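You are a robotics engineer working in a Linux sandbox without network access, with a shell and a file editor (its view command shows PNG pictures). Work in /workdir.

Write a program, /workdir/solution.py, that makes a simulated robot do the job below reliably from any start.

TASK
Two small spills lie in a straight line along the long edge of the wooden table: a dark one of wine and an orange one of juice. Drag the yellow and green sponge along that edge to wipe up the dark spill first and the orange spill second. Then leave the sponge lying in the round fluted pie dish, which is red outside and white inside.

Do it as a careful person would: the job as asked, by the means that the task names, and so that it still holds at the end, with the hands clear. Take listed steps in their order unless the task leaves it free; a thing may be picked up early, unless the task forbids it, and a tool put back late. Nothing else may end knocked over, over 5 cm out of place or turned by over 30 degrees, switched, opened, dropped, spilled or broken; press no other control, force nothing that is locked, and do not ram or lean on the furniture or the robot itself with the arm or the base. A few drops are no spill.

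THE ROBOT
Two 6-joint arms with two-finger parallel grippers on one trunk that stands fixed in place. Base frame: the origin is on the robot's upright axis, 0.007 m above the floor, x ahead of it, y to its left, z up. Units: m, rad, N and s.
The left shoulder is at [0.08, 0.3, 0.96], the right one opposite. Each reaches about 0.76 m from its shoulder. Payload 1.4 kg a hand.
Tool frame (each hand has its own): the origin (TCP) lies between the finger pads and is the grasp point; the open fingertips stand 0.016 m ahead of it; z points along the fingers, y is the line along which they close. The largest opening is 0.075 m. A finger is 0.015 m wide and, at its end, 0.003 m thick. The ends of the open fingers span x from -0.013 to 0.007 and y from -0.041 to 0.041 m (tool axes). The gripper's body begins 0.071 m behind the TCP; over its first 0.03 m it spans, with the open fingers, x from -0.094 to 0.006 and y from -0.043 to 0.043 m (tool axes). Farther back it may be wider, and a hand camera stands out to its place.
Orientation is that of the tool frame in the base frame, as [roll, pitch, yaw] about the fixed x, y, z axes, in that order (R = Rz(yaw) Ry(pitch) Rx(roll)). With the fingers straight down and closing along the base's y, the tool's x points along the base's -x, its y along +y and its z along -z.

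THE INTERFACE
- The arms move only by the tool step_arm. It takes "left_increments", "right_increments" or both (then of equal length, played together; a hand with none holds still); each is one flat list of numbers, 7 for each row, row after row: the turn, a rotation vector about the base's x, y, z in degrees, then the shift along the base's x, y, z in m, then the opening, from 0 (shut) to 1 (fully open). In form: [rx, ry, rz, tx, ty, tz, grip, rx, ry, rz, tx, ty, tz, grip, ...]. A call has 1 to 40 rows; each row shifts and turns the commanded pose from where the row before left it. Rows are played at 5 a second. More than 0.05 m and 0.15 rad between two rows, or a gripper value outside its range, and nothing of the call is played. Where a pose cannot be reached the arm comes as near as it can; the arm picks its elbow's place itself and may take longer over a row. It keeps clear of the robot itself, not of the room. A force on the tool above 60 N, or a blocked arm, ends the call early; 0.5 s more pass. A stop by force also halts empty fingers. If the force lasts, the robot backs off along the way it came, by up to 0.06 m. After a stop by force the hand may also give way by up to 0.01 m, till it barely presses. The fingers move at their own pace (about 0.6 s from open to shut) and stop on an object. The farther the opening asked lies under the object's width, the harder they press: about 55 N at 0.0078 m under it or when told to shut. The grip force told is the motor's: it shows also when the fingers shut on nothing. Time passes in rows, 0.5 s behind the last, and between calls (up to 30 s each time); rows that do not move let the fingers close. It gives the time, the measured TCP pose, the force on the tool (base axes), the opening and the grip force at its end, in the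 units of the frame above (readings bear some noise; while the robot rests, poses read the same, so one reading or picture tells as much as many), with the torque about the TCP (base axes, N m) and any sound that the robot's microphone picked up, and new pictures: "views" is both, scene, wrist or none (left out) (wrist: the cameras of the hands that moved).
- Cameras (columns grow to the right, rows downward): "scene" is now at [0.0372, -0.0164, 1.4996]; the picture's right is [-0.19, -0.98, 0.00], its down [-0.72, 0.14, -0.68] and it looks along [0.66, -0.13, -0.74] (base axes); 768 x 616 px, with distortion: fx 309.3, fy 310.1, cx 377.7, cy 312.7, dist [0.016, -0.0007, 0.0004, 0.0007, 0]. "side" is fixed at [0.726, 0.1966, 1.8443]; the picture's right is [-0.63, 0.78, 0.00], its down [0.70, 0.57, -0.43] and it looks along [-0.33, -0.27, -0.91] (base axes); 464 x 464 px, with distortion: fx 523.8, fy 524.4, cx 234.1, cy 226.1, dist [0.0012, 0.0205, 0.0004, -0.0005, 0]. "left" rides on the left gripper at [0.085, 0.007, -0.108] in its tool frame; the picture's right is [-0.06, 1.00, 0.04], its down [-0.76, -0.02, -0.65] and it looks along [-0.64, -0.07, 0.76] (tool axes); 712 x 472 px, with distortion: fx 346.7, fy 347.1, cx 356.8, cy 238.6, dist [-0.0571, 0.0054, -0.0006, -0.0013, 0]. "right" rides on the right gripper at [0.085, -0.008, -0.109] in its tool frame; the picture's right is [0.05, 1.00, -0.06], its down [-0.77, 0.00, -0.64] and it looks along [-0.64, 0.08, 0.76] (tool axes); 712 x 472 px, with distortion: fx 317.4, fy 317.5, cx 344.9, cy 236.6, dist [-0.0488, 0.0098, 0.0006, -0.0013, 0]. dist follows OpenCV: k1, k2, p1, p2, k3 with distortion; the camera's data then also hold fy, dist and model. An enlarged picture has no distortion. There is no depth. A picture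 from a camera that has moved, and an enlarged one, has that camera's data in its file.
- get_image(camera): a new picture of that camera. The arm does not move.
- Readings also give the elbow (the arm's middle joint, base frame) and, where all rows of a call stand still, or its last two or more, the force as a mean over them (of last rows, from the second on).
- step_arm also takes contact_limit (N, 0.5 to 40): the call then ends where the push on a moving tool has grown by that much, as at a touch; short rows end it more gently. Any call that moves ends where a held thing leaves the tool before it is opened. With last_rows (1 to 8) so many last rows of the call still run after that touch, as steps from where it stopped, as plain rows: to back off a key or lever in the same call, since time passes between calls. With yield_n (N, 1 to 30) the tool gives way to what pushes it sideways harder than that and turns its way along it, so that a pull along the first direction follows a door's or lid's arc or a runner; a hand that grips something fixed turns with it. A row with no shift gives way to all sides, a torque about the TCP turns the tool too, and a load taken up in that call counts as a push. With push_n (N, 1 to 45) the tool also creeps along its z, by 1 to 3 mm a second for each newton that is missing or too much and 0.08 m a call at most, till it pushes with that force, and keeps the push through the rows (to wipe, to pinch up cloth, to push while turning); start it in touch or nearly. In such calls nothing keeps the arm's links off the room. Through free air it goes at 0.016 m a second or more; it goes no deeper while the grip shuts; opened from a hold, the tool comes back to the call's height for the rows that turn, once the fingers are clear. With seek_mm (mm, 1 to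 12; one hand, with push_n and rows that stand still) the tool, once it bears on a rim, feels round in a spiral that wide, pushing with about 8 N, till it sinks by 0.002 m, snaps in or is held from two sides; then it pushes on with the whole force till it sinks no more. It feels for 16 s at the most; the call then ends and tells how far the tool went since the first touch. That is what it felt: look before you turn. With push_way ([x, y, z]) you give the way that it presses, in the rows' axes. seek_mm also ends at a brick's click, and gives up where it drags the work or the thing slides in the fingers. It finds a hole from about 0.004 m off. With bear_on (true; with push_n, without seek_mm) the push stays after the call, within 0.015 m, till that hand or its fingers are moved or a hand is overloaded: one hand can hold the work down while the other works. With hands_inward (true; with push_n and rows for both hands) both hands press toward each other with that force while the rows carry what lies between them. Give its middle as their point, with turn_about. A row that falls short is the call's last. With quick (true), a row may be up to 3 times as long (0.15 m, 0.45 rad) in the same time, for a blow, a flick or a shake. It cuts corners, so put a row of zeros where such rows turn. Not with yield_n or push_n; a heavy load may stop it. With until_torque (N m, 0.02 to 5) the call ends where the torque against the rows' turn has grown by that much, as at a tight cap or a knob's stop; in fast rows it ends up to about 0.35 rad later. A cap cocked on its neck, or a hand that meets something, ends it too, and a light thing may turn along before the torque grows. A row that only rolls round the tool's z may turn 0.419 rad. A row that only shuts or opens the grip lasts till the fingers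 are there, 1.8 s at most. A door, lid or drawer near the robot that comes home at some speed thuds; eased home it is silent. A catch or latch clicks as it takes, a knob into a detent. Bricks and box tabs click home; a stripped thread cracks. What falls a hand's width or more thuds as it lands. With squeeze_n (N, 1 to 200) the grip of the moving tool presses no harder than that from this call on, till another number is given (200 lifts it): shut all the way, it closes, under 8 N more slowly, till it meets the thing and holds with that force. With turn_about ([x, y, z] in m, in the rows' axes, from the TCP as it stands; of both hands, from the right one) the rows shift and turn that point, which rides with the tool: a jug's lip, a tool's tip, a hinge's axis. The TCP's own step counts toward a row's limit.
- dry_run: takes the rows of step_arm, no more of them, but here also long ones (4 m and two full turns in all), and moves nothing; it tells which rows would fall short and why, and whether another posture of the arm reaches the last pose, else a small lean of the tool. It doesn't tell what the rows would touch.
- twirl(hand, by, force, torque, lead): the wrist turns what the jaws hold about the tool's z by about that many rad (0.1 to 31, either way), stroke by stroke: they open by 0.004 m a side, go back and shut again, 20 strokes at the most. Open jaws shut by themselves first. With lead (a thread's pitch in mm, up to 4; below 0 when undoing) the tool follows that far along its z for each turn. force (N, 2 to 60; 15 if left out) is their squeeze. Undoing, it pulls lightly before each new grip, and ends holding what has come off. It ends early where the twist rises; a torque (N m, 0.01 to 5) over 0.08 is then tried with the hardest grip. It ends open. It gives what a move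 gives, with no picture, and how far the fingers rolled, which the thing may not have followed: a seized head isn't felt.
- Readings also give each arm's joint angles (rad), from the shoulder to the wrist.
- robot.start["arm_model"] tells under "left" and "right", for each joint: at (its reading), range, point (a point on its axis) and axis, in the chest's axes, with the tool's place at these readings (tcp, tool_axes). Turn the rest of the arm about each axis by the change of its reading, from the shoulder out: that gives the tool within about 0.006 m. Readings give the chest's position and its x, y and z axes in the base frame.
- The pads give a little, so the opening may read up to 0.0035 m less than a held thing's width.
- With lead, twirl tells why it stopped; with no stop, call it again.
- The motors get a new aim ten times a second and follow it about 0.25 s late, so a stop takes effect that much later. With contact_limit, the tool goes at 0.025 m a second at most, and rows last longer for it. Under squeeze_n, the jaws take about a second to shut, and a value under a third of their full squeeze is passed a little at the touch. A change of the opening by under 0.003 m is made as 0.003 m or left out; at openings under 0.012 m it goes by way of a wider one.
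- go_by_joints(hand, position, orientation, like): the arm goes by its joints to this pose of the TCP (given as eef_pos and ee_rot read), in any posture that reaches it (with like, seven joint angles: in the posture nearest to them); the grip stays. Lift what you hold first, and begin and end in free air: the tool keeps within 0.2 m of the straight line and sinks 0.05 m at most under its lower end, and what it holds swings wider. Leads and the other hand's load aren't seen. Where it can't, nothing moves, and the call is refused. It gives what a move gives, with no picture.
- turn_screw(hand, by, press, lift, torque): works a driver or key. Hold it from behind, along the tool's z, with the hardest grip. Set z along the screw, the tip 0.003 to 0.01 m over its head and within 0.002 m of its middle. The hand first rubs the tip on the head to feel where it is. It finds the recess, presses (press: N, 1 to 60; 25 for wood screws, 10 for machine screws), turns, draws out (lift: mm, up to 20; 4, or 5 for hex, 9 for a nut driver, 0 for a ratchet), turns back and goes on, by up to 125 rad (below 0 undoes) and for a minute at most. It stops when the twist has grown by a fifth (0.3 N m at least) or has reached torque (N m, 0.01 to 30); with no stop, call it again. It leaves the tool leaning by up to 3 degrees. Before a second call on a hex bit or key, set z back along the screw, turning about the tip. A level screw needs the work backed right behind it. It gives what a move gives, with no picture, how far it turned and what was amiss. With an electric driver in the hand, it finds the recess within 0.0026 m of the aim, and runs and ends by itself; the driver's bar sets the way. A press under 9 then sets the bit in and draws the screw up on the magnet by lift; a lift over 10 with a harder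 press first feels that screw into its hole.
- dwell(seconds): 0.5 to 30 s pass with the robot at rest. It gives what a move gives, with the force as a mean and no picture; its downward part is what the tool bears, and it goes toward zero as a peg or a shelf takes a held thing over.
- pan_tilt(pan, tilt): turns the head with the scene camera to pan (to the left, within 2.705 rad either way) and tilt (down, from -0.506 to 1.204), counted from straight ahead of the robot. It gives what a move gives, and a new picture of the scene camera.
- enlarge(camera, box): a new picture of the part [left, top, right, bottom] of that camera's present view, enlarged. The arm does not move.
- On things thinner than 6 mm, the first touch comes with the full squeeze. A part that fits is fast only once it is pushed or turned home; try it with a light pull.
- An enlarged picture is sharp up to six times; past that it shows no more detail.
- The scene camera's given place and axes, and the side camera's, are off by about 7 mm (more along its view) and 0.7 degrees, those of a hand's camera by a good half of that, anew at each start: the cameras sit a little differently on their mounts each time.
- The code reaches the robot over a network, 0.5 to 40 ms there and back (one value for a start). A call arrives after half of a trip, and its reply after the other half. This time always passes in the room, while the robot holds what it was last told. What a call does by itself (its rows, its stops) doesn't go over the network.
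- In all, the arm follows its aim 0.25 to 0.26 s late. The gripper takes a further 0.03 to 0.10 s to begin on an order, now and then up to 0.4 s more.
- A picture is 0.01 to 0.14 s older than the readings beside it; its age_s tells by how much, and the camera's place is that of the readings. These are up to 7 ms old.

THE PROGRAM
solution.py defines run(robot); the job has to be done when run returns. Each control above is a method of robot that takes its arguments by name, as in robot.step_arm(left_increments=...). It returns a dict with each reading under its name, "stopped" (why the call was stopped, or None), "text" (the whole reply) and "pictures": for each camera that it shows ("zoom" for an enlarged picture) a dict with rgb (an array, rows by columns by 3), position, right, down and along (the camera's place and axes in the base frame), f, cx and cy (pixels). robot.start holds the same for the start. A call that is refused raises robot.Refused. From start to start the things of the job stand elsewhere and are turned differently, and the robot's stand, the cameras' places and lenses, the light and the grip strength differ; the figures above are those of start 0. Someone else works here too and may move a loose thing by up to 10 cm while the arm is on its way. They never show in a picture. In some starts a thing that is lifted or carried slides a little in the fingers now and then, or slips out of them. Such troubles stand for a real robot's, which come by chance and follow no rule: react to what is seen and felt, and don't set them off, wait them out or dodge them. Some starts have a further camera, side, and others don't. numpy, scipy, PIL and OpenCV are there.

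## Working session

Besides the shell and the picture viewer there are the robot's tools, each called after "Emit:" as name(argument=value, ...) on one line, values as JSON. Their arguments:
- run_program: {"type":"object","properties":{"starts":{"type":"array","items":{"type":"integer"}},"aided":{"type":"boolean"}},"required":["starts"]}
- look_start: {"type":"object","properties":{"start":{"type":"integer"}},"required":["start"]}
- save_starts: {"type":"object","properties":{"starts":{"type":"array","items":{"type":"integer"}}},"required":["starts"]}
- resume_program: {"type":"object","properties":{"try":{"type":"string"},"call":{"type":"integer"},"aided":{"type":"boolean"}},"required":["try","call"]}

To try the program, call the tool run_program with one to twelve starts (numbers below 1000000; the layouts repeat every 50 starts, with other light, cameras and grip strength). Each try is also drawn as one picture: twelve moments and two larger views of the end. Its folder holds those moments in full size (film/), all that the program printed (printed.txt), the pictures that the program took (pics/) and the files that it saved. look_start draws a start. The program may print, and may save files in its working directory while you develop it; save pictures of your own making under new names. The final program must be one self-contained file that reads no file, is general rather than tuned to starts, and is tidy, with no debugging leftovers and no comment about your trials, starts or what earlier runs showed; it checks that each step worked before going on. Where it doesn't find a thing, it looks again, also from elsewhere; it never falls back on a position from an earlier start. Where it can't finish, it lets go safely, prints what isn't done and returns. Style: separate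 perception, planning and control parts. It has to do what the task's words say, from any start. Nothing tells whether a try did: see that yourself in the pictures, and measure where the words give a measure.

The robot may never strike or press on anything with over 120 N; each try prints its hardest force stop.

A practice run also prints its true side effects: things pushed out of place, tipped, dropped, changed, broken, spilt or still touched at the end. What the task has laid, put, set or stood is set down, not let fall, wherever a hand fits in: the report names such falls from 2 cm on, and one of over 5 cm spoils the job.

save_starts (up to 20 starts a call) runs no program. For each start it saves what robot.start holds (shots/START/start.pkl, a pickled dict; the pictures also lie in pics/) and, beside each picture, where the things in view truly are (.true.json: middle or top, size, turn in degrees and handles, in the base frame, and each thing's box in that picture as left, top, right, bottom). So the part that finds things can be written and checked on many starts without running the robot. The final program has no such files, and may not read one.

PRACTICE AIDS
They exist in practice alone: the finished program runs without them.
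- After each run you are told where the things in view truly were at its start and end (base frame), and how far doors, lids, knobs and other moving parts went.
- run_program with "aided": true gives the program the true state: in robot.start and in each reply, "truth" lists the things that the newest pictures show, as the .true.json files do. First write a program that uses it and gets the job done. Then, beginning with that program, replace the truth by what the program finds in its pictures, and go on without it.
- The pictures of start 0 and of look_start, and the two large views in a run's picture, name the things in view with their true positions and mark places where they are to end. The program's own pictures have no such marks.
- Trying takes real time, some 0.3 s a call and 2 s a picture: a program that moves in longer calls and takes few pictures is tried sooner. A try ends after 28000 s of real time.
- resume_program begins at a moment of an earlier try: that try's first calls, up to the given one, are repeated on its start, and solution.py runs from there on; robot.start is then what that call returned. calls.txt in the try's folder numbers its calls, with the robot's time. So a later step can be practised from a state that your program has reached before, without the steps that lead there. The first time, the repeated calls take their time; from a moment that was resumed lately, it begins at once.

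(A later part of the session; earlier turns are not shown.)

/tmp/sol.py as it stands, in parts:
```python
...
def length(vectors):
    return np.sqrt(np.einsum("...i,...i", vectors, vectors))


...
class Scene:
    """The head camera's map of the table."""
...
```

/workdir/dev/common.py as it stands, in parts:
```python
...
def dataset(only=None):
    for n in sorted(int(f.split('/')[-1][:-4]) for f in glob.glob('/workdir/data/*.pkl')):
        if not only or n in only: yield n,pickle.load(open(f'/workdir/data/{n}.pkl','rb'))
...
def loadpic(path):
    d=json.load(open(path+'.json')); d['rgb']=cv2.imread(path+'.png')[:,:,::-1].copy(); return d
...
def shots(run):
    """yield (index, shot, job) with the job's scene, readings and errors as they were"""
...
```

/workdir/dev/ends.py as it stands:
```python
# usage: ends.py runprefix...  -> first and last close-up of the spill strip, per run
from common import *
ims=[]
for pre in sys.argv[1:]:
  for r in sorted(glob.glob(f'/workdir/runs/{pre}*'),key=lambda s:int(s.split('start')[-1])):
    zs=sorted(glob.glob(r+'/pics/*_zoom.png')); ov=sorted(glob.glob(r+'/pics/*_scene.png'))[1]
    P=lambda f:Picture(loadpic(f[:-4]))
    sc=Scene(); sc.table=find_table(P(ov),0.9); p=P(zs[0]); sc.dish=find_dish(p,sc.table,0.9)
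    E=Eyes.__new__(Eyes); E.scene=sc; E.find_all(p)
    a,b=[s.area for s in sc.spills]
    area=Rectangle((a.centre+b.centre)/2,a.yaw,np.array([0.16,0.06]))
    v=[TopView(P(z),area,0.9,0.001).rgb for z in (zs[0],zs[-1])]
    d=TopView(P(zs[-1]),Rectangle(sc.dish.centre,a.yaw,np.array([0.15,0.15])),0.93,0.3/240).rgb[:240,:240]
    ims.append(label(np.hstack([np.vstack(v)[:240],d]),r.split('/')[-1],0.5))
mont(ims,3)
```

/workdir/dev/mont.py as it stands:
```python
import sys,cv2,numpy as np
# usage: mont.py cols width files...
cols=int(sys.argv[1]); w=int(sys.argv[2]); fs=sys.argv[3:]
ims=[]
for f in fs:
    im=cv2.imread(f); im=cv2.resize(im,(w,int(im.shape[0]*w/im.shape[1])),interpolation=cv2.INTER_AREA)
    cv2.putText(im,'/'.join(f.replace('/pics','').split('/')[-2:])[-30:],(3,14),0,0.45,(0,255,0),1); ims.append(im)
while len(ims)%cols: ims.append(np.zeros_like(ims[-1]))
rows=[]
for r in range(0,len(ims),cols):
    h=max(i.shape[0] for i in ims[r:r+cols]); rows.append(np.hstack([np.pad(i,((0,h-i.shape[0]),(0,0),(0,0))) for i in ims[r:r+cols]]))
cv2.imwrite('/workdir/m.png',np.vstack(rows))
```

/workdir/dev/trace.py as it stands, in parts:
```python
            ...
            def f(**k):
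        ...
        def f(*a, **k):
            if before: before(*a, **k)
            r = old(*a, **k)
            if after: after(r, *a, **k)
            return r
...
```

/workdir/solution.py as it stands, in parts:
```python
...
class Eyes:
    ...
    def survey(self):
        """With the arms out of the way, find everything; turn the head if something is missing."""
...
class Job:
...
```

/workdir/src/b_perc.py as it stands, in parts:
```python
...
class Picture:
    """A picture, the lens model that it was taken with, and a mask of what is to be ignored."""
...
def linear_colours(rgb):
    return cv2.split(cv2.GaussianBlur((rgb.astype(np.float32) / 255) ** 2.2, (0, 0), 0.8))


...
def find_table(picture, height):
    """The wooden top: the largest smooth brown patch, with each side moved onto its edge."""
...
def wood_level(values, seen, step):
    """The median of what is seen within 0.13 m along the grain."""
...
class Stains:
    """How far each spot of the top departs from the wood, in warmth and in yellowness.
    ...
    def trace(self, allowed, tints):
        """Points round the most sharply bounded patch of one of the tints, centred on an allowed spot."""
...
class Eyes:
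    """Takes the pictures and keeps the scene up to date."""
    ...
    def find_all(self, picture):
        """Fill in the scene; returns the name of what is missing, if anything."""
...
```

Emit:
run_program(starts=[300,301,302,303,304,305,306,307,308,309,310,311], aided=true)

```text
start 300: the program ran to its end; ended at 134 s after 79 calls; force stops 0; side effects: none; picture: runs/041_start300/film.png
truly, at the start (base frame, m): sponge middle [0.485, -0.246, 0.909]; pie dish middle [0.677, 0.079, 0.914], turned 1.0 degrees; wine glass middle [0.582, 0.276, 0.945], turned 144.0 degrees; wine glass middle [0.603, -0.287, 0.945], turned 68.0 degrees
truly, at the end (base frame, m): sponge middle [0.632, 0.098, 0.916]; pie dish middle [0.677, 0.079, 0.914], turned 1.0 degrees
Rgrip35/0 wipe:wine aside Lgrip42/0 (stop) wipe:juice (stop) place

start 301: the program ran to its end; ended at 134 s after 80 calls; force stops 0; side effects: none; picture: runs/041_start301/film.png
truly, at the start (base frame, m): sponge middle [0.545, -0.092, 0.923]; pie dish middle [0.646, 0.168, 0.931], turned -70.0 degrees; wine glass middle [0.444, 0.395, 0.959], turned 83.0 degrees; wine glass middle [0.617, -0.205, 0.959], turned 110.0 degrees
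truly, at the end (base frame, m): sponge middle [0.615, 0.177, 0.931]; pie dish middle [0.646, 0.168, 0.931], turned -70.0 degrees; wine glass middle [0.444, 0.395, 0.959], turned 83.0 degrees
Rgrip42/0 (stop) wipe:wine (stop) aside Lgrip42/0 (stop) wipe:juice (stop) place

start 302: the program ran to its end; ended at 121 s after 69 calls; force stops 0; side effects: none; picture: runs/041_start302/film.png
truly, at the start (base frame, m): sponge middle [0.538, -0.132, 0.923]; pie dish middle [0.66, 0.207, 0.929], turned 100.0 degrees; wine glass middle [0.483, 0.502, 0.959], turned 62.0 degrees; wine glass middle [0.69, -0.153, 0.959], turned 94.0 degrees
truly, at the end (base frame, m): sponge middle [0.648, 0.213, 0.93]; pie dish middle [0.66, 0.207, 0.929], turned 100.0 degrees; wine glass middle [0.483, 0.502, 0.959], turned 62.0 degrees
Rpin(-15,45,-88) Lgrip42/20 wipe:wine wipe:juice place

start 303: the program ran to its end; ended at 93 s after 51 calls; force stops 0; side effects: none; picture: runs/041_start303/film.png
truly, at the start (base frame, m): sponge middle [0.54, -0.079, 0.911]; pie dish middle [0.619, 0.126, 0.919], turned 15.0 degrees; wine glass middle [0.515, 0.329, 0.948], turned 146.0 degrees; wine glass middle [0.633, -0.235, 0.948], turned 87.0 degrees
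truly, at the end (base frame, m): sponge middle [0.611, 0.126, 0.919]; pie dish middle [0.619, 0.126, 0.919], turned 15.0 degrees; wine glass middle [0.515, 0.329, 0.948], turned 146.0 degrees
Lgrip42/20 wipe:wine wipe:juice place

start 304: the program ran to its end; ended at 129 s after 81 calls; force stops 0; side effects: none; picture: runs/041_start304/film.png
truly, at the start (base frame, m): sponge middle [0.732, -0.092, 0.913]; pie dish middle [0.627, 0.155, 0.918], turned -154.0 degrees; wine glass middle [0.478, 0.387, 0.95], turned 97.0 degrees; wine glass middle [0.602, -0.259, 0.95], turned 42.0 degrees
truly, at the end (base frame, m): sponge middle [0.609, 0.159, 0.92]; pie dish middle [0.627, 0.155, 0.918], turned -154.0 degrees; wine glass middle [0.478, 0.387, 0.95], turned 97.0 degrees
Rpin(0,54,88) Lgrip42/20 (stop) wipe:wine (stop) wipe:juice place

start 305: the program ran to its end; ended at 88 s after 49 calls; force stops 0; side effects: none; picture: runs/041_start305/film.png
truly, at the start (base frame, m): sponge middle [0.597, -0.134, 0.926]; pie dish middle [0.654, 0.099, 0.932], turned -75.0 degrees; wine glass middle [0.484, 0.294, 0.962], turned 55.0 degrees; wine glass middle [0.619, -0.298, 0.962], turned 126.0 degrees
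truly, at the end (base frame, m): sponge middle [0.612, 0.067, 0.933]; pie dish middle [0.654, 0.099, 0.932], turned -75.0 degrees; wine glass middle [0.484, 0.294, 0.962], turned 55.0 degrees
Rgrip42/20 wipe:wine wipe:juice place

start 306: the program ran to its end; ended at 145 s after 111 calls; force stops 0; side effects: none; picture: runs/041_start306/film.png
truly, at the start (base frame, m): sponge middle [0.609, 0.137, 0.922]; pie dish middle [0.413, -0.187, 0.928], turned 77.0 degrees; wine glass middle [0.5, 0.186, 0.958], turned -72.0 degrees; wine glass middle [0.532, -0.351, 0.958], turned -100.0 degrees
truly, at the end (base frame, m): sponge middle [0.382, -0.197, 0.929]; pie dish middle [0.413, -0.187, 0.928], turned 77.0 degrees; wine glass middle [0.532, -0.351, 0.958], turned -100.0 degrees
[the spills could not be found] [the spills could not be found] Rpin(60,68,88):wine Rpin(30,35,-88):juice Rgrip42/20 place

start 307: the program ran to its end; ended at 159 s after 97 calls; force stops 0; side effects: none; picture: runs/041_start307/film.png
truly, at the start (base frame, m): sponge middle [0.678, -0.058, 0.926]; pie dish middle [0.76, 0.123, 0.931], turned -8.0 degrees; wine glass middle [0.547, 0.352, 0.962], turned 111.0 degrees; wine glass middle [0.713, -0.248, 0.962], turned 101.0 degrees
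truly, at the end (base frame, m): sponge middle [0.744, 0.131, 0.932]; pie dish middle [0.76, 0.123, 0.931], turned -8.0 degrees; wine glass middle [0.547, 0.352, 0.962], turned 111.0 degrees
Rpin(30,54,-88) Rgrip42/20 wipe:wine aside Lgrip42/20 wipe:juice place

start 308: the program ran to its end; ended at 187 s after 116 calls; force stops 0; side effects: none; picture: runs/041_start308/film.png
truly, at the start (base frame, m): sponge middle [0.608, -0.243, 0.913]; pie dish middle [0.796, 0.057, 0.919], turned -1.0 degrees; wine glass middle [0.653, 0.34, 0.949], turned 41.0 degrees; wine glass middle [0.755, -0.336, 0.949], turned 93.0 degrees
truly, at the end (base frame, m): sponge middle [0.743, 0.069, 0.92]; pie dish middle [0.796, 0.057, 0.919], turned -1.0 degrees
Rpin(-15,54,-88) Rgrip42/0 wipe:wine aside Lgrip42/20 wipe:juice aside Lgrip35/20 place

start 309: the program ran to its end; ended at 134 s after 84 calls; force stops 0; side effects: none; picture: runs/041_start309/film.png
truly, at the start (base frame, m): sponge middle [0.688, -0.048, 0.916]; pie dish middle [0.642, 0.242, 0.923], turned 82.0 degrees; wine glass middle [0.54, 0.438, 0.952], turned 137.0 degrees; wine glass middle [0.597, -0.138, 0.952], turned 143.0 degrees
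truly, at the end (base frame, m): sponge middle [0.629, 0.242, 0.923]; pie dish middle [0.642, 0.242, 0.923], turned 82.0 degrees; wine glass middle [0.54, 0.438, 0.952], turned 137.0 degrees
Lpin(-60,62,88) Lgrip42/20 wipe:wine wipe:juice place

start 310: the program ran to its end; ended at 130 s after 75 calls; force stops 0; side effects: none; picture: runs/041_start310/film.png
truly, at the start (base frame, m): sponge middle [0.523, -0.086, 0.924]; pie dish middle [0.644, 0.215, 0.93], turned 96.0 degrees; wine glass middle [0.529, 0.399, 0.96], turned 83.0 degrees; wine glass middle [0.637, -0.197, 0.96], turned 86.0 degrees
truly, at the end (base frame, m): sponge middle [0.6, 0.227, 0.931]; pie dish middle [0.644, 0.215, 0.93], turned 96.0 degrees; wine glass middle [0.529, 0.399, 0.96], turned 83.0 degrees
Rgrip35/0 (stop) wipe:wine (stop) aside Lgrip42/0 wipe:juice place

start 311: the program ran to its end; ended at 199 s after 112 calls; force stops 0; side effects: none; picture: runs/041_start311/film.png
truly, at the start (base frame, m): sponge middle [0.735, -0.146, 0.922]; pie dish middle [0.675, 0.07, 0.929], turned -3.0 degrees; wine glass middle [0.581, 0.341, 0.958], turned 128.0 degrees; wine glass middle [0.681, -0.334, 0.958], turned 84.0 degrees
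truly, at the end (base frame, m): sponge middle [0.644, 0.087, 0.929]; pie dish middle [0.675, 0.07, 0.929], turned -3.0 degrees; wine glass middle [0.581, 0.341, 0.958], turned 128.0 degrees
Rpin(0,54,88) Rgrip42/0 wipe:wine wipe:juice wipe:juice wipe:juice aside Lgrip42/0 place
```

```bash
cd /workdir && python dev/ends.py 041_start30[0-57-9] 041_start31; grep -v "^    t=" runs/041_start306/log.txt | cut -c1-250 | head -50; ls runs/041_start306/pics | head -40; cat dev/common.py
```

```text
  pic0 get_image left truth [0.609, 0.137, 0.922] 174 top 0.937 NEW pie dish [0.413, -0.187, 0.928] NEW wine glass [0.5, 0.186, 0.958] NEW wine glass [0.532, -0.351, 0.958] 
  pic1 get_image right truth [0.609, 0.137, 0.922] 174 top 0.937 
  pic2 get_image scene truth [0.609, 0.137, 0.922] 174 top 0.937 
  pic3 enlarge scene truth [0.609, 0.137, 0.922] 174 top 0.937 
  pic4 pan_tilt None truth [0.609, 0.137, 0.922] 174 top 0.937 
  pic5 enlarge scene truth [0.609, 0.137, 0.922] 174 top 0.937 
  pic6 pan_tilt None truth [0.609, 0.137, 0.922] 174 top 0.937 
  pic7 pan_tilt None truth [0.609, 0.137, 0.922] 174 top 0.937 
  pic8 enlarge scene truth [0.609, 0.137, 0.922] 174 top 0.937 
  pic9 pan_tilt None truth [0.609, 0.137, 0.922] 174 top 0.937 
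  pic10 enlarge scene truth [0.609, 0.137, 0.922] 174 top 0.937 
Setback: the spills could not be found.
  pic11 enlarge scene truth [0.609, 0.137, 0.922] 174 top 0.937 
  pic12 pan_tilt None truth [0.609, 0.137, 0.922] 174 top 0.937 
  pic13 enlarge scene truth [0.609, 0.137, 0.922] 174 top 0.937 
  pic14 pan_tilt None truth [0.609, 0.137, 0.922] 174 top 0.937 
  pic15 pan_tilt None truth [0.609, 0.137, 0.922] 174 top 0.937 
  pic16 enlarge scene truth [0.609, 0.137, 0.922] 174 top 0.937 
  pic17 pan_tilt None truth [0.609, 0.137, 0.922] 174 top 0.937 
  pic18 enlarge scene truth [0.609, 0.137, 0.922] 174 top 0.937 
Setback: the spills could not be found.
  pic19 enlarge scene truth [0.609, 0.137, 0.922] 174 top 0.937 
  pic20 pan_tilt None truth [0.609, 0.137, 0.922] 174 top 0.937 
  pic21 enlarge scene truth [0.609, 0.137, 0.922] 174 top 0.937 
  pic22 pan_tilt None truth [0.609, 0.137, 0.922] 174 top 0.937 
  pic23 pan_tilt None truth [0.609, 0.137, 0.922] 174 top 0.937 
  pic24 enlarge scene truth [0.609, 0.137, 0.922] 174 top 0.937 
  pic25 pan_tilt None truth [0.609, 0.137, 0.922] 174 top 0.937 
  pic26 enlarge scene truth [0.609, 0.137, 0.922] 174 top 0.937 
  scene sponge (0.616,0.139,0.900,174) dish [ 0.412 -0.195] 0.14 glasses [0.503 0.192] [ 0.524 -0.361] wine [ 0.656 -0.026] wet [0. 0.] [26. 25.] juice [ 0.649 -0.174] wet [0. 0.] [34. 30.]
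drag over Rpin(60,68,88) (0.616,0.139,0.900,174) (0.652,0.015,0.900,174) (0.648,-0.094,0.900,174) via (0.571,0.005,1.038,141) (0.571,0.005,1.038,141) (0.579,0.055,1.008,151)
  pic27 enlarge scene truth [0.609, 0.137, 0.922] 174 top 0.937 
  scene sponge (0.616,0.139,0.900,174) dish [ 0.412 -0.195] 0.14 glasses [0.503 0.192] [ 0.524 -0.361] wine [ 0.656 -0.026] wet [0. 0.] [26. 25.] juice [ 0.649 -0.174] wet [0. 0.] [34. 30.]
  pic28 get_image right truth [0.609, 0.137, 0.922] 174 top 0.937 
  measured (0.610,0.139,0.910,179) expected (0.616,0.139,0.900,174) error so far [0. 0. 0.]
  pic29 get_image right truth [0.609, 0.137, 0.922] 174 top 0.937 
  measured (0.615,0.138,0.895,178) expected (0.616,0.139,0.900,174) error so far [-0.007 -0.     0.01 ]
  pic30 get_image right truth [0.616, 0.122, 0.921] 175 top 0.938 
  follow [ 4.  5. -4.] [0.4 3.3 3.4]
  pic31 get_image right truth [0.626, 0.096, 0.921] 175 top 0.938 
  follow [ 4.  5. -4.] [0.4 3.1 3.2]
  pic32 get_image right truth [0.633, 0.069, 0.921] 175 top 0.939 
  follow [ 4.  6. -4.] [0.  2.4 2.9]
  pic33 get_image right truth [0.641, 0.045, 0.921] 175 top 0.939 
  follow [ 4.  7. -5.] [1.1 4.  4.6]
  pic34 get_image right truth [0.648, 0.016, 0.921] 175 top 0.939 
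  follow [ 5.  7. -5.] [0.6 3.1 3.9]
  pic35 get_image right truth [0.648, -0.011, 0.922] 175 top 0.94 
  follow [ 5.  7. -5.] [0.1 2.5 2.8]
  pic36 get_image right truth [0.648, -0.039, 0.922] 175 top 0.94 
000_left.json
000_left.png
000_right.json
000_right.png
000_scene.json
000_scene.png
000_side.json
000_side.png
001_left.json
001_left.png
004_right.json
004_right.png
008_scene.json
008_scene.png
009_zoom.json
009_zoom.png
010_scene.json
010_scene.png
011_zoom.json
011_zoom.png
012_scene.json
012_scene.png
013_scene.json
013_scene.png
014_zoom.json
014_zoom.png
015_scene.json
015_scene.png
016_zoom.json
016_zoom.png
017_zoom.json
017_zoom.png
018_scene.json
018_scene.png
019_zoom.json
019_zoom.png
020_scene.json
020_scene.png
021_scene.json
021_scene.png
import glob,pickle,json,sys,time
src=''.join(open(f).read() for f in sorted(glob.glob('/workdir/src/*.py')))
open('/tmp/sol.py','w').write(src); sys.path.insert(0,'/tmp')
from sol import *
import sol
np.set_printoptions(linewidth=200,suppress=True,precision=3)
def mont(ims,cols,w=None,name='/workdir/m.png'):
    if w: ims=[cv2.resize(i,(w,int(i.shape[0]*w/i.shape[1])),interpolation=cv2.INTER_AREA) for i in ims]
    H=max(i.shape[0] for i in ims); W=max(i.shape[1] for i in ims)
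    ims=[np.pad(i,((0,H-i.shape[0]),(0,W-i.shape[1]),(0,0))) for i in ims]
    while len(ims)%cols: ims.append(np.zeros_like(ims[0]))
    cv2.imwrite(name,np.vstack([np.hstack(ims[r:r+cols]) for r in range(0,len(ims),cols)])[:,:,::-1])
def label(im,t,s=0.6):
    im=np.ascontiguousarray(im); cv2.putText(im,str(t),(3,int(28*s)),0,s,(0,255,0),1 if s<0.8 else 2); return im
def sps(s):
    c=np.array(s['corners']);e=[c[1]-c[0]+c[2]-c[3],c[2]-c[1]+c[3]-c[0]];L=[np.linalg.norm(x[:2]) for x in e];k=int(np.argmax(L))
    return np.array(s['centre']), np.arctan2(e[k][1],e[k][0])%np.pi
def dataset(only=None):
    for n in sorted(int(f.split('/')[-1][:-4]) for f in glob.glob('/workdir/data/*.pkl')):
        if not only or n in only: yield n,pickle.load(open(f'/workdir/data/{n}.pkl','rb'))
def truth(d):
    t=d['start_truth']; dish=[x for x in t if x['name']=='pie dish'][0]
    return dict(z=dish['foot_top_z'][0],dish=dish,sponge=sps([x for x in t if x['name']=='sponge'][0]),glasses=np.array([x['centre'][:2] for x in t if x['name']=='wine glass']))
class FakeRobot:
    class Refused(Exception): pass
    def __init__(s,d): s.d=d; s.start=d['scene']
    def get_image(s,camera): return s.d['scene']
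    def pan_tilt(s,**k): print('PAN'); return s.d['scene']
    def enlarge(s,**k): return s.d['table']
def hs(m):
    h=m.hold; T=h.tool if isinstance(h,Grip) else m.sponges[0]@h.tool
    z=T[:3,2]; lean=np.degrees(np.arccos(-z[2])); az=np.degrees(np.arctan2(z[1],z[0]))
    if isinstance(h,Grip): return f"{h.arm.name[0].upper()}grip{lean*np.sign(z[0]+1e-9):.0f}/{abs(T[0,3])*1000:.0f}"
    r=tool_axes(az,lean).T@T[:3,:3]
    return f"{h.arm.name[0].upper()}pin({az:.0f},{lean:.0f},{np.degrees(np.arctan2(r[1,0],r[0,0])):.0f})"
def ps(p): return f"({p[0,3]:.3f},{p[1,3]:.3f},{p[2,3]:.3f},{np.degrees(yaw_of(p)):.0f})"
def loadpic(path):
    d=json.load(open(path+'.json')); d['rgb']=cv2.imread(path+'.png')[:,:,::-1].copy(); return d
def undict(d):
    R=lambda r: r and Rectangle(**r)
    return Scene(d['eye'],R(d['table']),d['height'],d['dish'] and Dish(**{'tone':None,**d['dish']}),d['sponge'],d['glasses'],
        d['spills'] and [Spill(s['name'],R(s['area']),s['colour'],R(s['wet']),s['wipes']) for s in d['spills']],d['tried'])
def shots(run):
    """yield (index, shot, job) with the job's scene, readings and errors as they were"""
    fs=[f[:-4] for f in sorted(glob.glob(run+'/pics/*.png')) if '/000_' not in f]
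    for i,(s,f) in enumerate(zip(pickle.load(open(run+'/shots.pkl','rb')),fs)):
        class F(FakeRobot):
            def __init__(r): r.start=s['reply']
            def get_image(r,camera,f=f): return dict(pictures={camera:loadpic(f)})
            def enlarge(r,f=f,**k): return dict(pictures={'zoom':loadpic(f)})
        J=Job(F()); J.scene=J.eyes.scene=undict(s['scene']); s['file']=f
        for a,e in zip(J.rig.arms,s['errors']): a.error=e
        yield i,s,J
```

View /workdir/m.png

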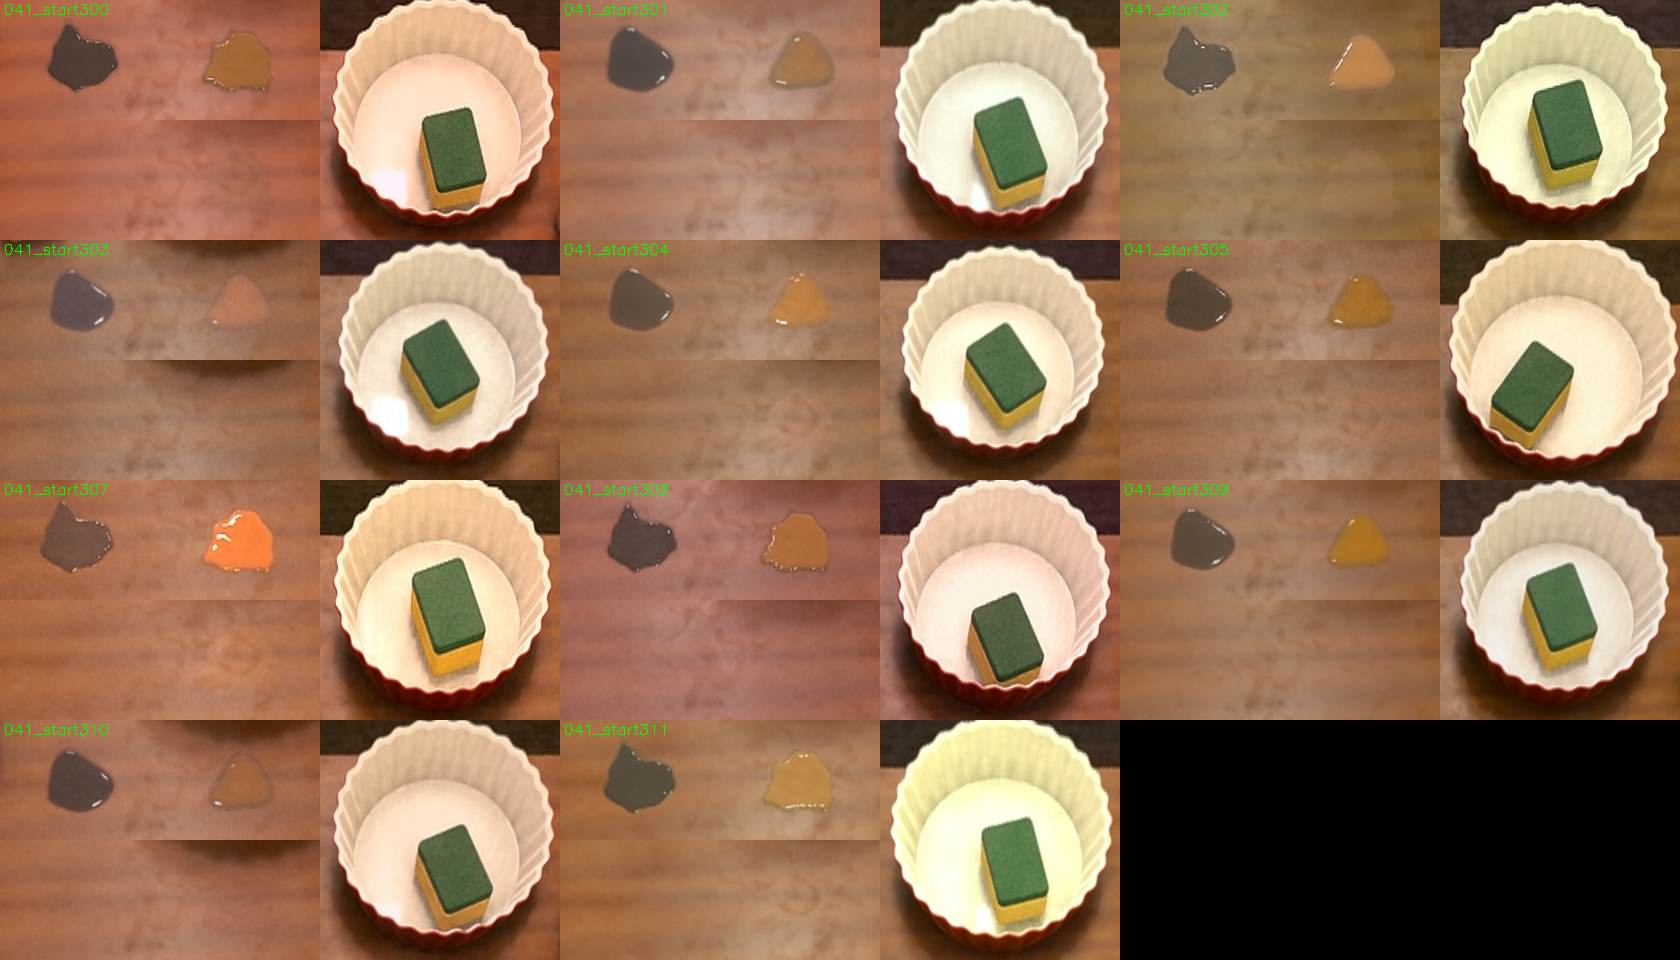

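```bash
cd /workdir && ls runs/041_start306/pics/*zoom.png | tail -2; python dev/mont.py 2 800 runs/041_start306/pics/009_zoom.png $(ls runs/041_start306/pics/*zoom.png | tail -1) runs/041_start306/pics/012_scene.png runs/041_start306/pics/000_side.png
```

```text
runs/041_start306/pics/120_zoom.png
runs/041_start306/pics/128_zoom.png
```

View /workdir/m.png

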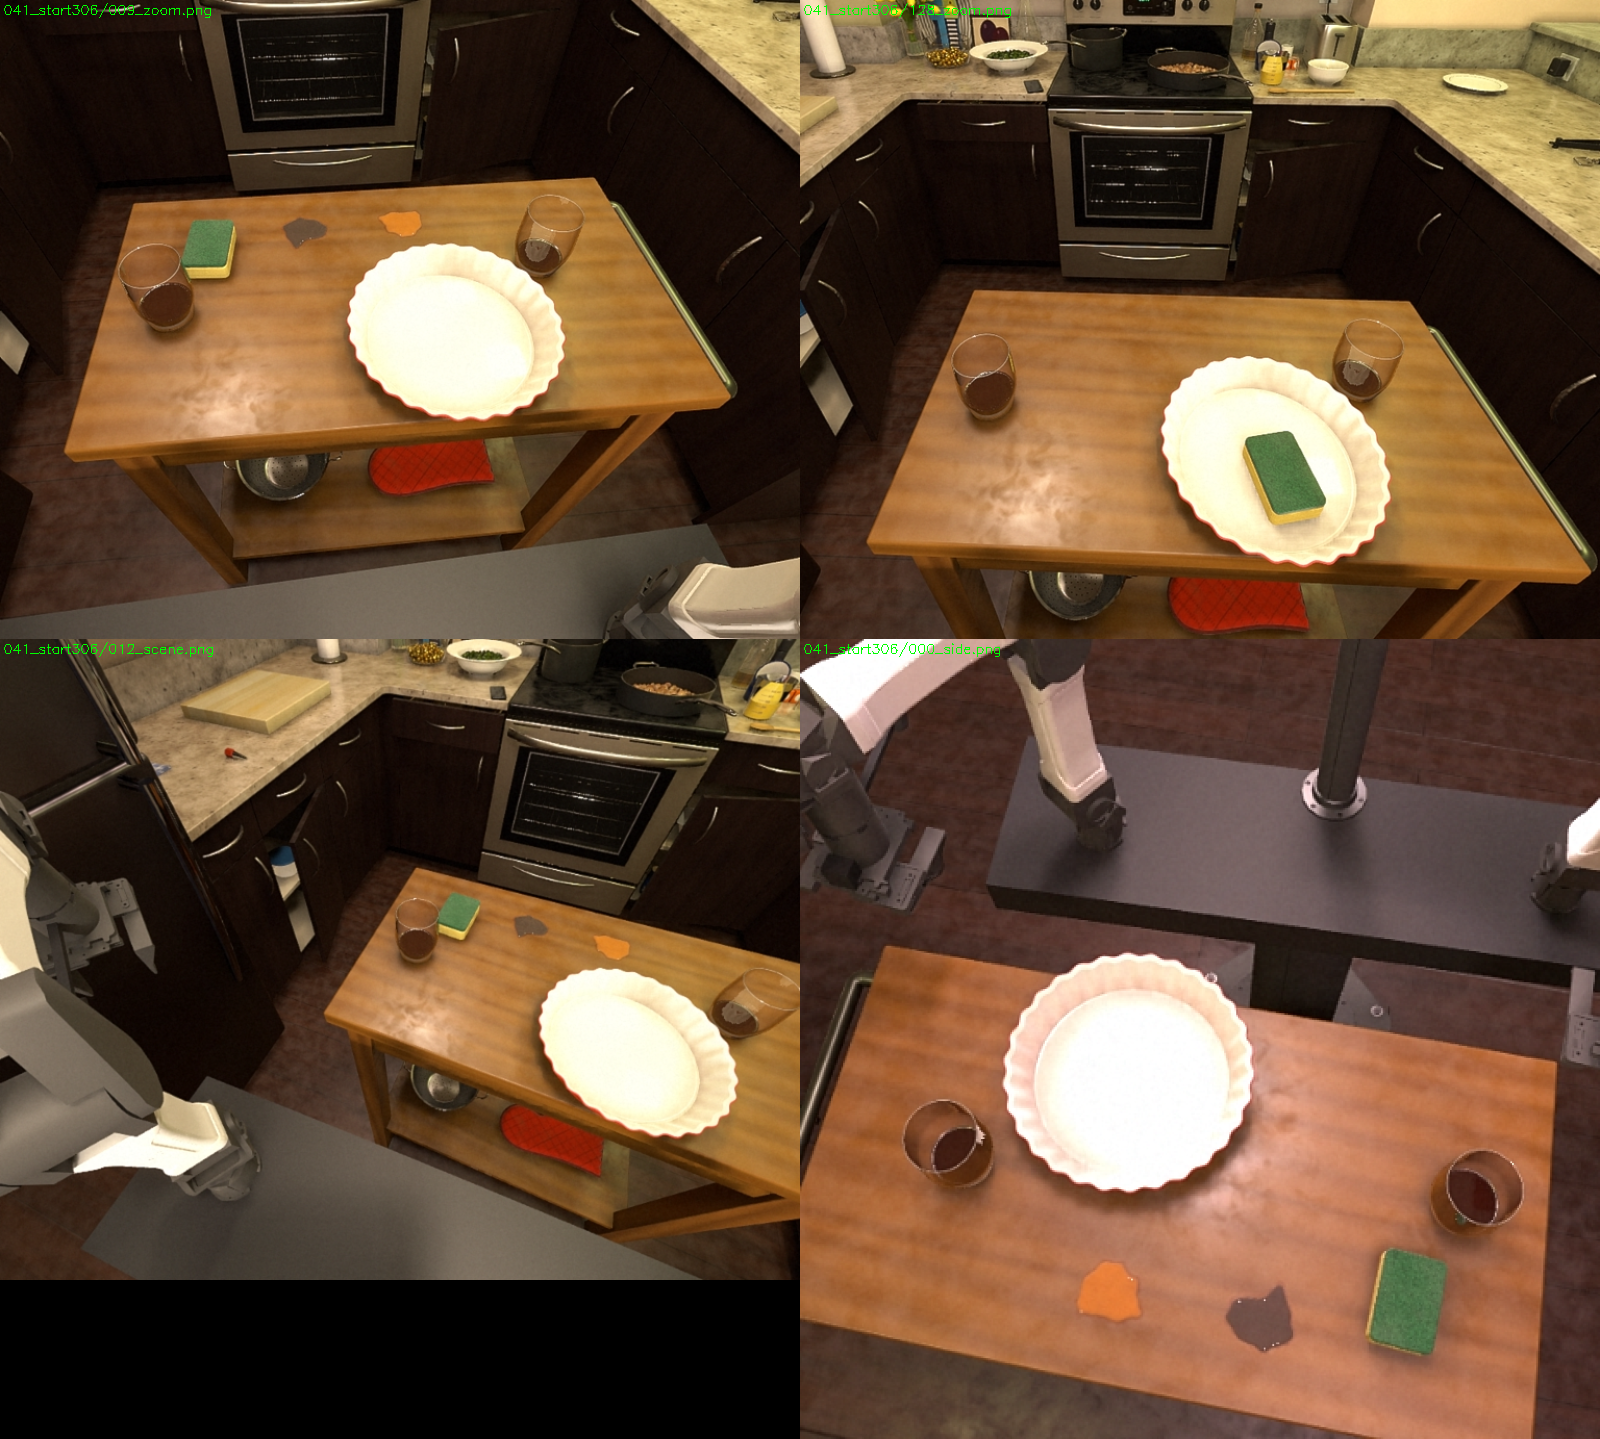

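```bash
cd /workdir/dev && cat > s1.py <<'EOF'
# margins of the spill detector on the first close-up of each run
from common import *
def first(r):
    zs=sorted(glob.glob(r+'/pics/*_zoom.png')); ovs=sorted(glob.glob(r+'/pics/*_scene.png'))
    if not zs or len(ovs)<2: return
    P=lambda f:Picture(loadpic(f[:-4]))
    sc=Scene(); sc.table=find_table(P(ovs[1]),0.9); p=P(zs[0])
    if sc.table is None: return
    E=Eyes.__new__(Eyes); E.scene=sc; miss=E.find_all(p)
    return sc,p,miss
if __name__=='__main__':
  seen=set()
  for pre in sys.argv[1:]:
    for r in sorted(glob.glob(f'/workdir/runs/{pre}*')):
        n=r.split('start')[-1]
        if n in seen: continue
        x=first(r)
        if not x: continue
        seen.add(n)
        sc,p,miss=x
        if miss and miss!='spills': print(r,miss); continue
        st=Stains(p,sc,[]); v=st.view
        red,green,blue=linear_colours(v.rgb); purity=(red-blue)/(red+1e-3); purity/=np.median(purity[v.seen])
        warm=(red-blue)/np.maximum(wood_level(red-blue,v.seen,v.step),1e-3)
        w=st.trace(st.grey&(warm<0.5),[180])
        if w is None: print(r,'none'); continue
        m=length(v.points-w.mean(0))<0.01
        print(r.split('/')[-1],miss,w.mean(0),'z %.1f warm %.2f purity %.2f'%(np.median(st.colour[m][:,0]),np.median(warm[m]),np.median(purity[m])), '' if miss else f'{sc.spills[0].colour} {sc.spills[1].colour}',flush=True)
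EOF
python s1.py 041 040 039 038
```

```text
041_start300 None [ 0.437 -0.068] z -14.0 warm 0.14 purity 0.66 [-14.788   2.576] [-1.391 24.156]
041_start301 None [0.471 0.003] z -14.2 warm 0.13 purity 0.48 [-14.915   1.56 ] [ 0.997 11.054]
041_start302 None [0.457 0.037] z -12.3 warm 0.30 purity 0.53 [-12.7     0.635] [ 18.35  -12.356]
041_start303 None [ 0.411 -0.031] z -13.6 warm 0.22 purity 0.47 [-14.17   -4.012] [ 9.097 -6.003]
041_start304 None [ 0.434 -0.053] z -13.1 warm 0.29 purity 0.69 [-13.492   2.364] [14.518  4.787]
041_start305 None [ 0.401 -0.076] z -12.5 warm 0.24 purity 0.75 [-13.013   2.748] [7.185 7.967]
/workdir/runs/041_start306 none
041_start307 None [ 0.556 -0.059] z -9.9 warm 0.43 purity 0.75 [-10.981  -1.118] [ 23.864 -16.74 ]
041_start308 None [ 0.556 -0.083] z -12.2 warm 0.22 purity 0.65 [-12.653   1.849] [ 7.24  23.019]
041_start309 None [0.446 0.047] z -12.0 warm 0.27 purity 0.68 [-12.67   2.5 ] [10.362 15.509]
041_start310 None [0.469 0.031] z -14.2 warm 0.18 purity 0.64 [-15.153   0.4  ] [1.555 4.855]
041_start311 None [ 0.467 -0.104] z -14.9 warm 0.18 purity 0.60 [-15.429   3.591] [7.598 9.054]
040_start117 None [ 0.456 -0.018] z -14.6 warm 0.26 purity 0.59 [-15.083   2.171] [14.68  17.597]
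040_start118 None [ 0.589 -0.024] z -12.7 warm 0.29 purity 0.67 [-13.222   1.433] [13.529 25.5  ]
040_start124 None [ 0.647 -0.02 ] z -11.8 warm 0.22 purity 0.64 [-12.274   3.238] [5.479 6.944]
040_start130 None [0.682 0.124] z -15.2 warm 0.18 purity 0.64 [-16.015   1.148] [ 3.11  -0.289]
040_start177 None [ 0.428 -0.029] z -13.2 warm 0.26 purity 0.63 [-13.764  -2.111] [ 9.721 -6.757]
040_start227 None [ 0.429 -0.048] z -12.7 warm 0.22 purity 0.56 [-13.149  -0.208] [ 6.975 -3.256]
040_start68 None [ 0.588 -0.025] z -13.5 warm 0.29 purity 0.69 [-14.349   2.269] [14.165  4.674]
040_start81 None [0.675 0.216] z -15.9 warm 0.24 purity 0.62 [-16.662  -0.293] [11.542 -6.191]
039_start168 None [ 0.601 -0.014] z -13.3 warm 0.25 purity 0.66 [-14.      2.946] [ 8.518 24.136]
039_start218 None [ 0.584 -0.034] z -14.4 warm 0.23 purity 0.67 [-15.164   0.599] [ 9.33  -2.506]
039_start268 None [ 0.577 -0.017] z -11.9 warm 0.30 purity 0.59 [-12.623  -2.021] [ 15.528 -14.241]
038_start106 None [ 0.654 -0.009] z -15.1 warm 0.22 purity 0.65 [-15.946   2.096] [8.959 3.013]
038_start127 None [ 0.413 -0.032] z -13.4 warm 0.19 purity 0.62 [-14.401  -4.899] [  1.575 -10.298]
038_start51 None [0.453 0.006] z -11.4 warm 0.29 purity 0.65 [-11.857   0.585] [11.743 -5.272]
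038_start52 None [0.479 0.044] z -13.0 warm 0.28 purity 0.52 [-13.445  -3.509] [20.043  0.159]
038_start53 None [ 0.414 -0.033] z -12.7 warm 0.23 purity 0.61 [-13.053   4.456] [ 6.629 15.617]
038_start54 None [ 0.427 -0.048] z -12.2 warm 0.29 purity 0.73 [-12.654   1.544] [11.689 -5.015]
038_start55 None [ 0.4   -0.071] z -14.0 warm 0.19 purity 0.56 [-14.439   0.639] [ 9.287 -2.786]
```

```bash
cd /workdir && ls shots | sort -n | tr '\n' ' '; echo; ls data | tr '\n' ' '; echo; ls runs | sed 's/.*start//' | sort -nu | tr '\n' ' '; df -h /workdir | tail -1; du -sh runs; ls shots/$(ls shots | head -1) shots/$(ls shots | head -1)/pics
```

```text
0 1 2 3 4 5 6 7 8 9 10 11 12 13 14 15 16 17 18 19 20 21 22 23 24 25 26 27 28 29 30 31 32 33 34 35 36 37 38 39 
0.pkl 1.pkl 10.pkl 11.pkl 12.pkl 13.pkl 14.pkl 15.pkl 16.pkl 17.pkl 18.pkl 19.pkl 20.pkl 21.pkl 22.pkl 23.pkl 24.pkl 25.pkl 26.pkl 27.pkl 28.pkl 29.pkl 30.pkl 31.pkl 32.pkl 33.pkl 34.pkl 35.pkl 36.pkl 37.pkl 38.pkl 39.pkl 4.pkl 5.pkl 52.pkl 53.pkl 56.pkl 57.pkl 58.pkl 6.pkl 74.pkl 80.pkl 81.pkl 9.pkl 
0 1 2 3 4 5 6 7 8 9 10 11 12 13 14 15 16 17 18 19 20 21 22 23 24 25 26 27 28 29 30 31 32 33 34 35 36 37 38 39 50 51 52 53 54 55 56 57 58 62 66 67 68 69 74 77 80 81 82 85 106 117 118 124 127 130 168 177 218 227 268 300 301 302 303 304 305 306 307 308 309 310 311 /dev/vda        252G  5.7G   76G   8% /
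3.8G	runs
shots/0:
pics
start.pkl

shots/0/pics:
000_left.json
000_left.png
000_left.true.json
000_right.json
000_right.png
000_right.true.json
000_scene.json
000_scene.png
000_scene.true.json
000_side.json
000_side.png
000_side.true.json
```

Emit:
save_starts(starts=[406,456,506,556,606,407,457,424,474,430,480,431,481,405,455,418,468,400,401,402])

```text
shots/406: start.pkl, pics/000_scene.true.json, pics/000_right.true.json, pics/000_left.true.json, pics/000_side.true.json
shots/456: start.pkl, pics/000_scene.true.json, pics/000_right.true.json, pics/000_left.true.json, pics/000_side.true.json
shots/506: start.pkl, pics/000_scene.true.json, pics/000_right.true.json, pics/000_left.true.json, pics/000_side.true.json
shots/556: start.pkl, pics/000_scene.true.json, pics/000_right.true.json, pics/000_left.true.json, pics/000_side.true.json
shots/606: start.pkl, pics/000_scene.true.json, pics/000_right.true.json, pics/000_left.true.json, pics/000_side.true.json
shots/407: start.pkl, pics/000_scene.true.json, pics/000_right.true.json, pics/000_left.true.json, pics/000_side.true.json
shots/457: start.pkl, pics/000_scene.true.json, pics/000_right.true.json, pics/000_left.true.json, pics/000_side.true.json
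shots/424: start.pkl, pics/000_scene.true.json, pics/000_right.true.json, pics/000_left.true.json, pics/000_side.true.json
shots/474: start.pkl, pics/000_scene.true.json, pics/000_right.true.json, pics/000_left.true.json, pics/000_side.true.json
shots/430: start.pkl, pics/000_scene.true.json, pics/000_right.true.json, pics/000_left.true.json, pics/000_side.true.json
shots/480: start.pkl, pics/000_scene.true.json, pics/000_right.true.json, pics/000_left.true.json, pics/000_side.true.json
shots/431: start.pkl, pics/000_scene.true.json, pics/000_right.true.json, pics/000_left.true.json, pics/000_side.true.json
shots/481: start.pkl, pics/000_scene.true.json, pics/000_right.true.json, pics/000_left.true.json, pics/000_side.true.json
shots/405: start.pkl, pics/000_scene.true.json, pics/000_right.true.json, pics/000_left.true.json, pics/000_side.true.json
shots/455: start.pkl, pics/000_scene.true.json, pics/000_right.true.json, pics/000_left.true.json, pics/000_side.true.json
shots/418: start.pkl, pics/000_scene.true.json, pics/000_right.true.json, pics/000_left.true.json, pics/000_side.true.json
shots/468: start.pkl, pics/000_scene.true.json, pics/000_right.true.json, pics/000_left.true.json, pics/000_side.true.json
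shots/400: start.pkl, pics/000_scene.true.json, pics/000_right.true.json, pics/000_left.true.json, pics/000_side.true.json
shots/401: start.pkl, pics/000_scene.true.json, pics/000_right.true.json, pics/000_left.true.json, pics/000_side.true.json
shots/402: start.pkl, pics/000_scene.true.json, pics/000_right.true.json, pics/000_left.true.json, pics/000_side.true.json
```

```bash
cd /workdir/dev && cat > s2.py <<'EOF'
# cache the first close-up of every start number
from s1 import *
import os
C=pickle.load(open('first.pkl','rb')) if os.path.exists('first.pkl') else {}
for n,d in dataset():
    if n not in C: C[n]=(d['scene']['pictures']['scene'],d['table']['pictures']['zoom'],d['start_truth'])
for r in sorted(glob.glob('/workdir/runs/*'))[::-1]:
    n=int(r.split('start')[-1])
    zs=sorted(glob.glob(r+'/pics/*_zoom.png')); ovs=sorted(glob.glob(r+'/pics/*_scene.png'))
    if n in C or not zs or len(ovs)<2: continue
    t=pickle.load(open(r+'/shots.pkl','rb'))[2]['truth'] if os.path.exists(r+'/shots.pkl') else None
    C[n]=(loadpic(ovs[1][:-4]),loadpic(zs[0][:-4]),t)
pickle.dump(C,open('first.pkl','wb')); print(len(C))
EOF
python s2.py; cd ..; cat src/*.py dev/trace.py > solution.py; cat >> solution.py <<'EOF'
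def _advance(self):
    self.eyes.HEAD_TURNS = []
    try: self.eyes.survey()
    except Setback: pass
    return True
Job.advance = _advance
EOF
```

```text
83
```

Emit:
run_program(starts=[406,456,506,556,424,474,524,430,480,530,431,481], aided=true)

```text
start 406: the program ran to its end; ended at 6 s after 8 calls; force stops 0; side effects: sponge was laid on the spill, not wiped over it; picture: runs/043_start406/film.png
truly, at the start (base frame, m): sponge middle [0.609, 0.137, 0.922]; pie dish middle [0.413, -0.187, 0.928], turned 77.0 degrees; wine glass middle [0.5, 0.186, 0.958], turned -72.0 degrees; wine glass middle [0.532, -0.351, 0.958], turned -100.0 degrees
truly, at the end (base frame, m): sponge middle [0.609, 0.137, 0.922]; pie dish middle [0.413, -0.187, 0.928], turned 77.0 degrees; wine glass middle [0.532, -0.351, 0.958], turned -100.0 degrees

start 456: the program ran to its end; ended at 6 s after 8 calls; force stops 0; side effects: sponge was laid on the spill, not wiped over it; picture: runs/043_start456/film.png
truly, at the start (base frame, m): sponge middle [0.609, 0.137, 0.922]; pie dish middle [0.413, -0.187, 0.928], turned 77.0 degrees; wine glass middle [0.5, 0.186, 0.958], turned -72.0 degrees; wine glass middle [0.532, -0.351, 0.958], turned -100.0 degrees
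truly, at the end (base frame, m): sponge middle [0.609, 0.137, 0.922]; pie dish middle [0.413, -0.187, 0.928], turned 77.0 degrees; wine glass middle [0.532, -0.351, 0.958], turned -100.0 degrees

start 506: the program ran to its end; ended at 6 s after 8 calls; force stops 0; side effects: sponge was laid on the spill, not wiped over it; picture: runs/043_start506/film.png
truly, at the start (base frame, m): sponge middle [0.609, 0.137, 0.922]; pie dish middle [0.413, -0.187, 0.928], turned 77.0 degrees; wine glass middle [0.5, 0.186, 0.958], turned -72.0 degrees; wine glass middle [0.532, -0.351, 0.958], turned -100.0 degrees
truly, at the end (base frame, m): sponge middle [0.609, 0.137, 0.922]; pie dish middle [0.413, -0.187, 0.928], turned 77.0 degrees; wine glass middle [0.532, -0.351, 0.958], turned -100.0 degrees

start 556: the program ran to its end; ended at 6 s after 8 calls; force stops 0; side effects: sponge was laid on the spill, not wiped over it; picture: runs/043_start556/film.png
truly, at the start (base frame, m): sponge middle [0.609, 0.137, 0.922]; pie dish middle [0.413, -0.187, 0.928], turned 77.0 degrees; wine glass middle [0.5, 0.186, 0.958], turned -72.0 degrees; wine glass middle [0.532, -0.351, 0.958], turned -100.0 degrees
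truly, at the end (base frame, m): sponge middle [0.609, 0.137, 0.922]; pie dish middle [0.413, -0.187, 0.928], turned 77.0 degrees; wine glass middle [0.532, -0.351, 0.958], turned -100.0 degrees

start 424: the program ran to its end; ended at 8 s after 8 calls; force stops 0; side effects: sponge was laid on the spill, not wiped over it; picture: runs/043_start424/film.png
truly, at the start (base frame, m): sponge middle [0.399, 0.057, 0.908]; pie dish middle [0.468, -0.215, 0.915], turned 89.0 degrees; wine glass middle [0.509, 0.204, 0.944], turned -90.0 degrees; wine glass middle [0.627, -0.379, 0.944], turned -83.0 degrees
truly, at the end (base frame, m): sponge middle [0.399, 0.057, 0.908]; pie dish middle [0.468, -0.215, 0.915], turned 89.0 degrees; wine glass middle [0.509, 0.204, 0.944], turned -90.0 degrees

start 474: the program ran to its end; ended at 8 s after 8 calls; force stops 0; side effects: sponge was laid on the spill, not wiped over it; picture: runs/043_start474/film.png
truly, at the start (base frame, m): sponge middle [0.399, 0.057, 0.908]; pie dish middle [0.468, -0.215, 0.915], turned 89.0 degrees; wine glass middle [0.509, 0.204, 0.944], turned -90.0 degrees; wine glass middle [0.627, -0.379, 0.944], turned -83.0 degrees
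truly, at the end (base frame, m): sponge middle [0.399, 0.057, 0.908]; pie dish middle [0.468, -0.215, 0.915], turned 89.0 degrees; wine glass middle [0.509, 0.204, 0.944], turned -90.0 degrees

start 524: the program ran to its end; ended at 8 s after 8 calls; force stops 0; side effects: sponge was laid on the spill, not wiped over it; picture: runs/043_start524/film.png
truly, at the start (base frame, m): sponge middle [0.399, 0.057, 0.908]; pie dish middle [0.468, -0.215, 0.915], turned 89.0 degrees; wine glass middle [0.509, 0.204, 0.944], turned -90.0 degrees; wine glass middle [0.627, -0.379, 0.944], turned -83.0 degrees
truly, at the end (base frame, m): sponge middle [0.399, 0.057, 0.908]; pie dish middle [0.468, -0.215, 0.915], turned 89.0 degrees; wine glass middle [0.509, 0.204, 0.944], turned -90.0 degrees

start 430: the program ran to its end; ended at 8 s after 8 calls; force stops 0; side effects: sponge was laid on the spill, not wiped over it; picture: runs/043_start430/film.png
truly, at the start (base frame, m): sponge middle [0.427, 0.121, 0.91]; pie dish middle [0.505, -0.082, 0.916], turned 93.0 degrees; wine glass middle [0.471, 0.321, 0.946], turned -60.0 degrees; wine glass middle [0.64, -0.252, 0.946], turned -68.0 degrees
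truly, at the end (base frame, m): sponge middle [0.427, 0.121, 0.91]; pie dish middle [0.505, -0.082, 0.916], turned 93.0 degrees; wine glass middle [0.471, 0.321, 0.946], turned -60.0 degrees

start 480: the program ran to its end; ended at 8 s after 8 calls; force stops 0; side effects: sponge was laid on the spill, not wiped over it; picture: runs/043_start480/film.png
truly, at the start (base frame, m): sponge middle [0.427, 0.121, 0.91]; pie dish middle [0.505, -0.082, 0.916], turned 93.0 degrees; wine glass middle [0.471, 0.321, 0.946], turned -60.0 degrees; wine glass middle [0.64, -0.252, 0.946], turned -68.0 degrees
truly, at the end (base frame, m): sponge middle [0.427, 0.121, 0.91]; pie dish middle [0.505, -0.082, 0.916], turned 93.0 degrees; wine glass middle [0.471, 0.321, 0.946], turned -60.0 degrees

start 530: the program ran to its end; ended at 8 s after 8 calls; force stops 0; side effects: sponge was laid on the spill, not wiped over it; picture: runs/043_start530/film.png
truly, at the start (base frame, m): sponge middle [0.427, 0.121, 0.91]; pie dish middle [0.505, -0.082, 0.916], turned 93.0 degrees; wine glass middle [0.471, 0.321, 0.946], turned -60.0 degrees; wine glass middle [0.64, -0.252, 0.946], turned -68.0 degrees
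truly, at the end (base frame, m): sponge middle [0.427, 0.121, 0.91]; pie dish middle [0.505, -0.082, 0.916], turned 93.0 degrees; wine glass middle [0.471, 0.321, 0.946], turned -60.0 degrees

start 431: the program ran to its end; ended at 7 s after 8 calls; force stops 0; side effects: sponge was laid on the spill, not wiped over it; picture: runs/043_start431/film.png
truly, at the start (base frame, m): sponge middle [0.384, 0.268, 0.916]; pie dish middle [0.506, -0.031, 0.923], turned -7.0 degrees; wine glass middle [0.44, 0.4, 0.952], turned -47.0 degrees; wine glass middle [0.687, -0.156, 0.952], turned -25.0 degrees
truly, at the end (base frame, m): sponge middle [0.384, 0.268, 0.916]; pie dish middle [0.506, -0.031, 0.923], turned -7.0 degrees; wine glass middle [0.44, 0.4, 0.952], turned -47.0 degrees

start 481: the program ran to its end; ended at 7 s after 8 calls; force stops 0; side effects: sponge was laid on the spill, not wiped over it; picture: runs/043_start481/film.png
truly, at the start (base frame, m): sponge middle [0.384, 0.268, 0.916]; pie dish middle [0.506, -0.031, 0.923], turned -7.0 degrees; wine glass middle [0.44, 0.4, 0.952], turned -47.0 degrees; wine glass middle [0.687, -0.156, 0.952], turned -25.0 degrees
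truly, at the end (base frame, m): sponge middle [0.384, 0.268, 0.916]; pie dish middle [0.506, -0.031, 0.923], turned -7.0 degrees; wine glass middle [0.44, 0.4, 0.952], turned -47.0 degrees
```

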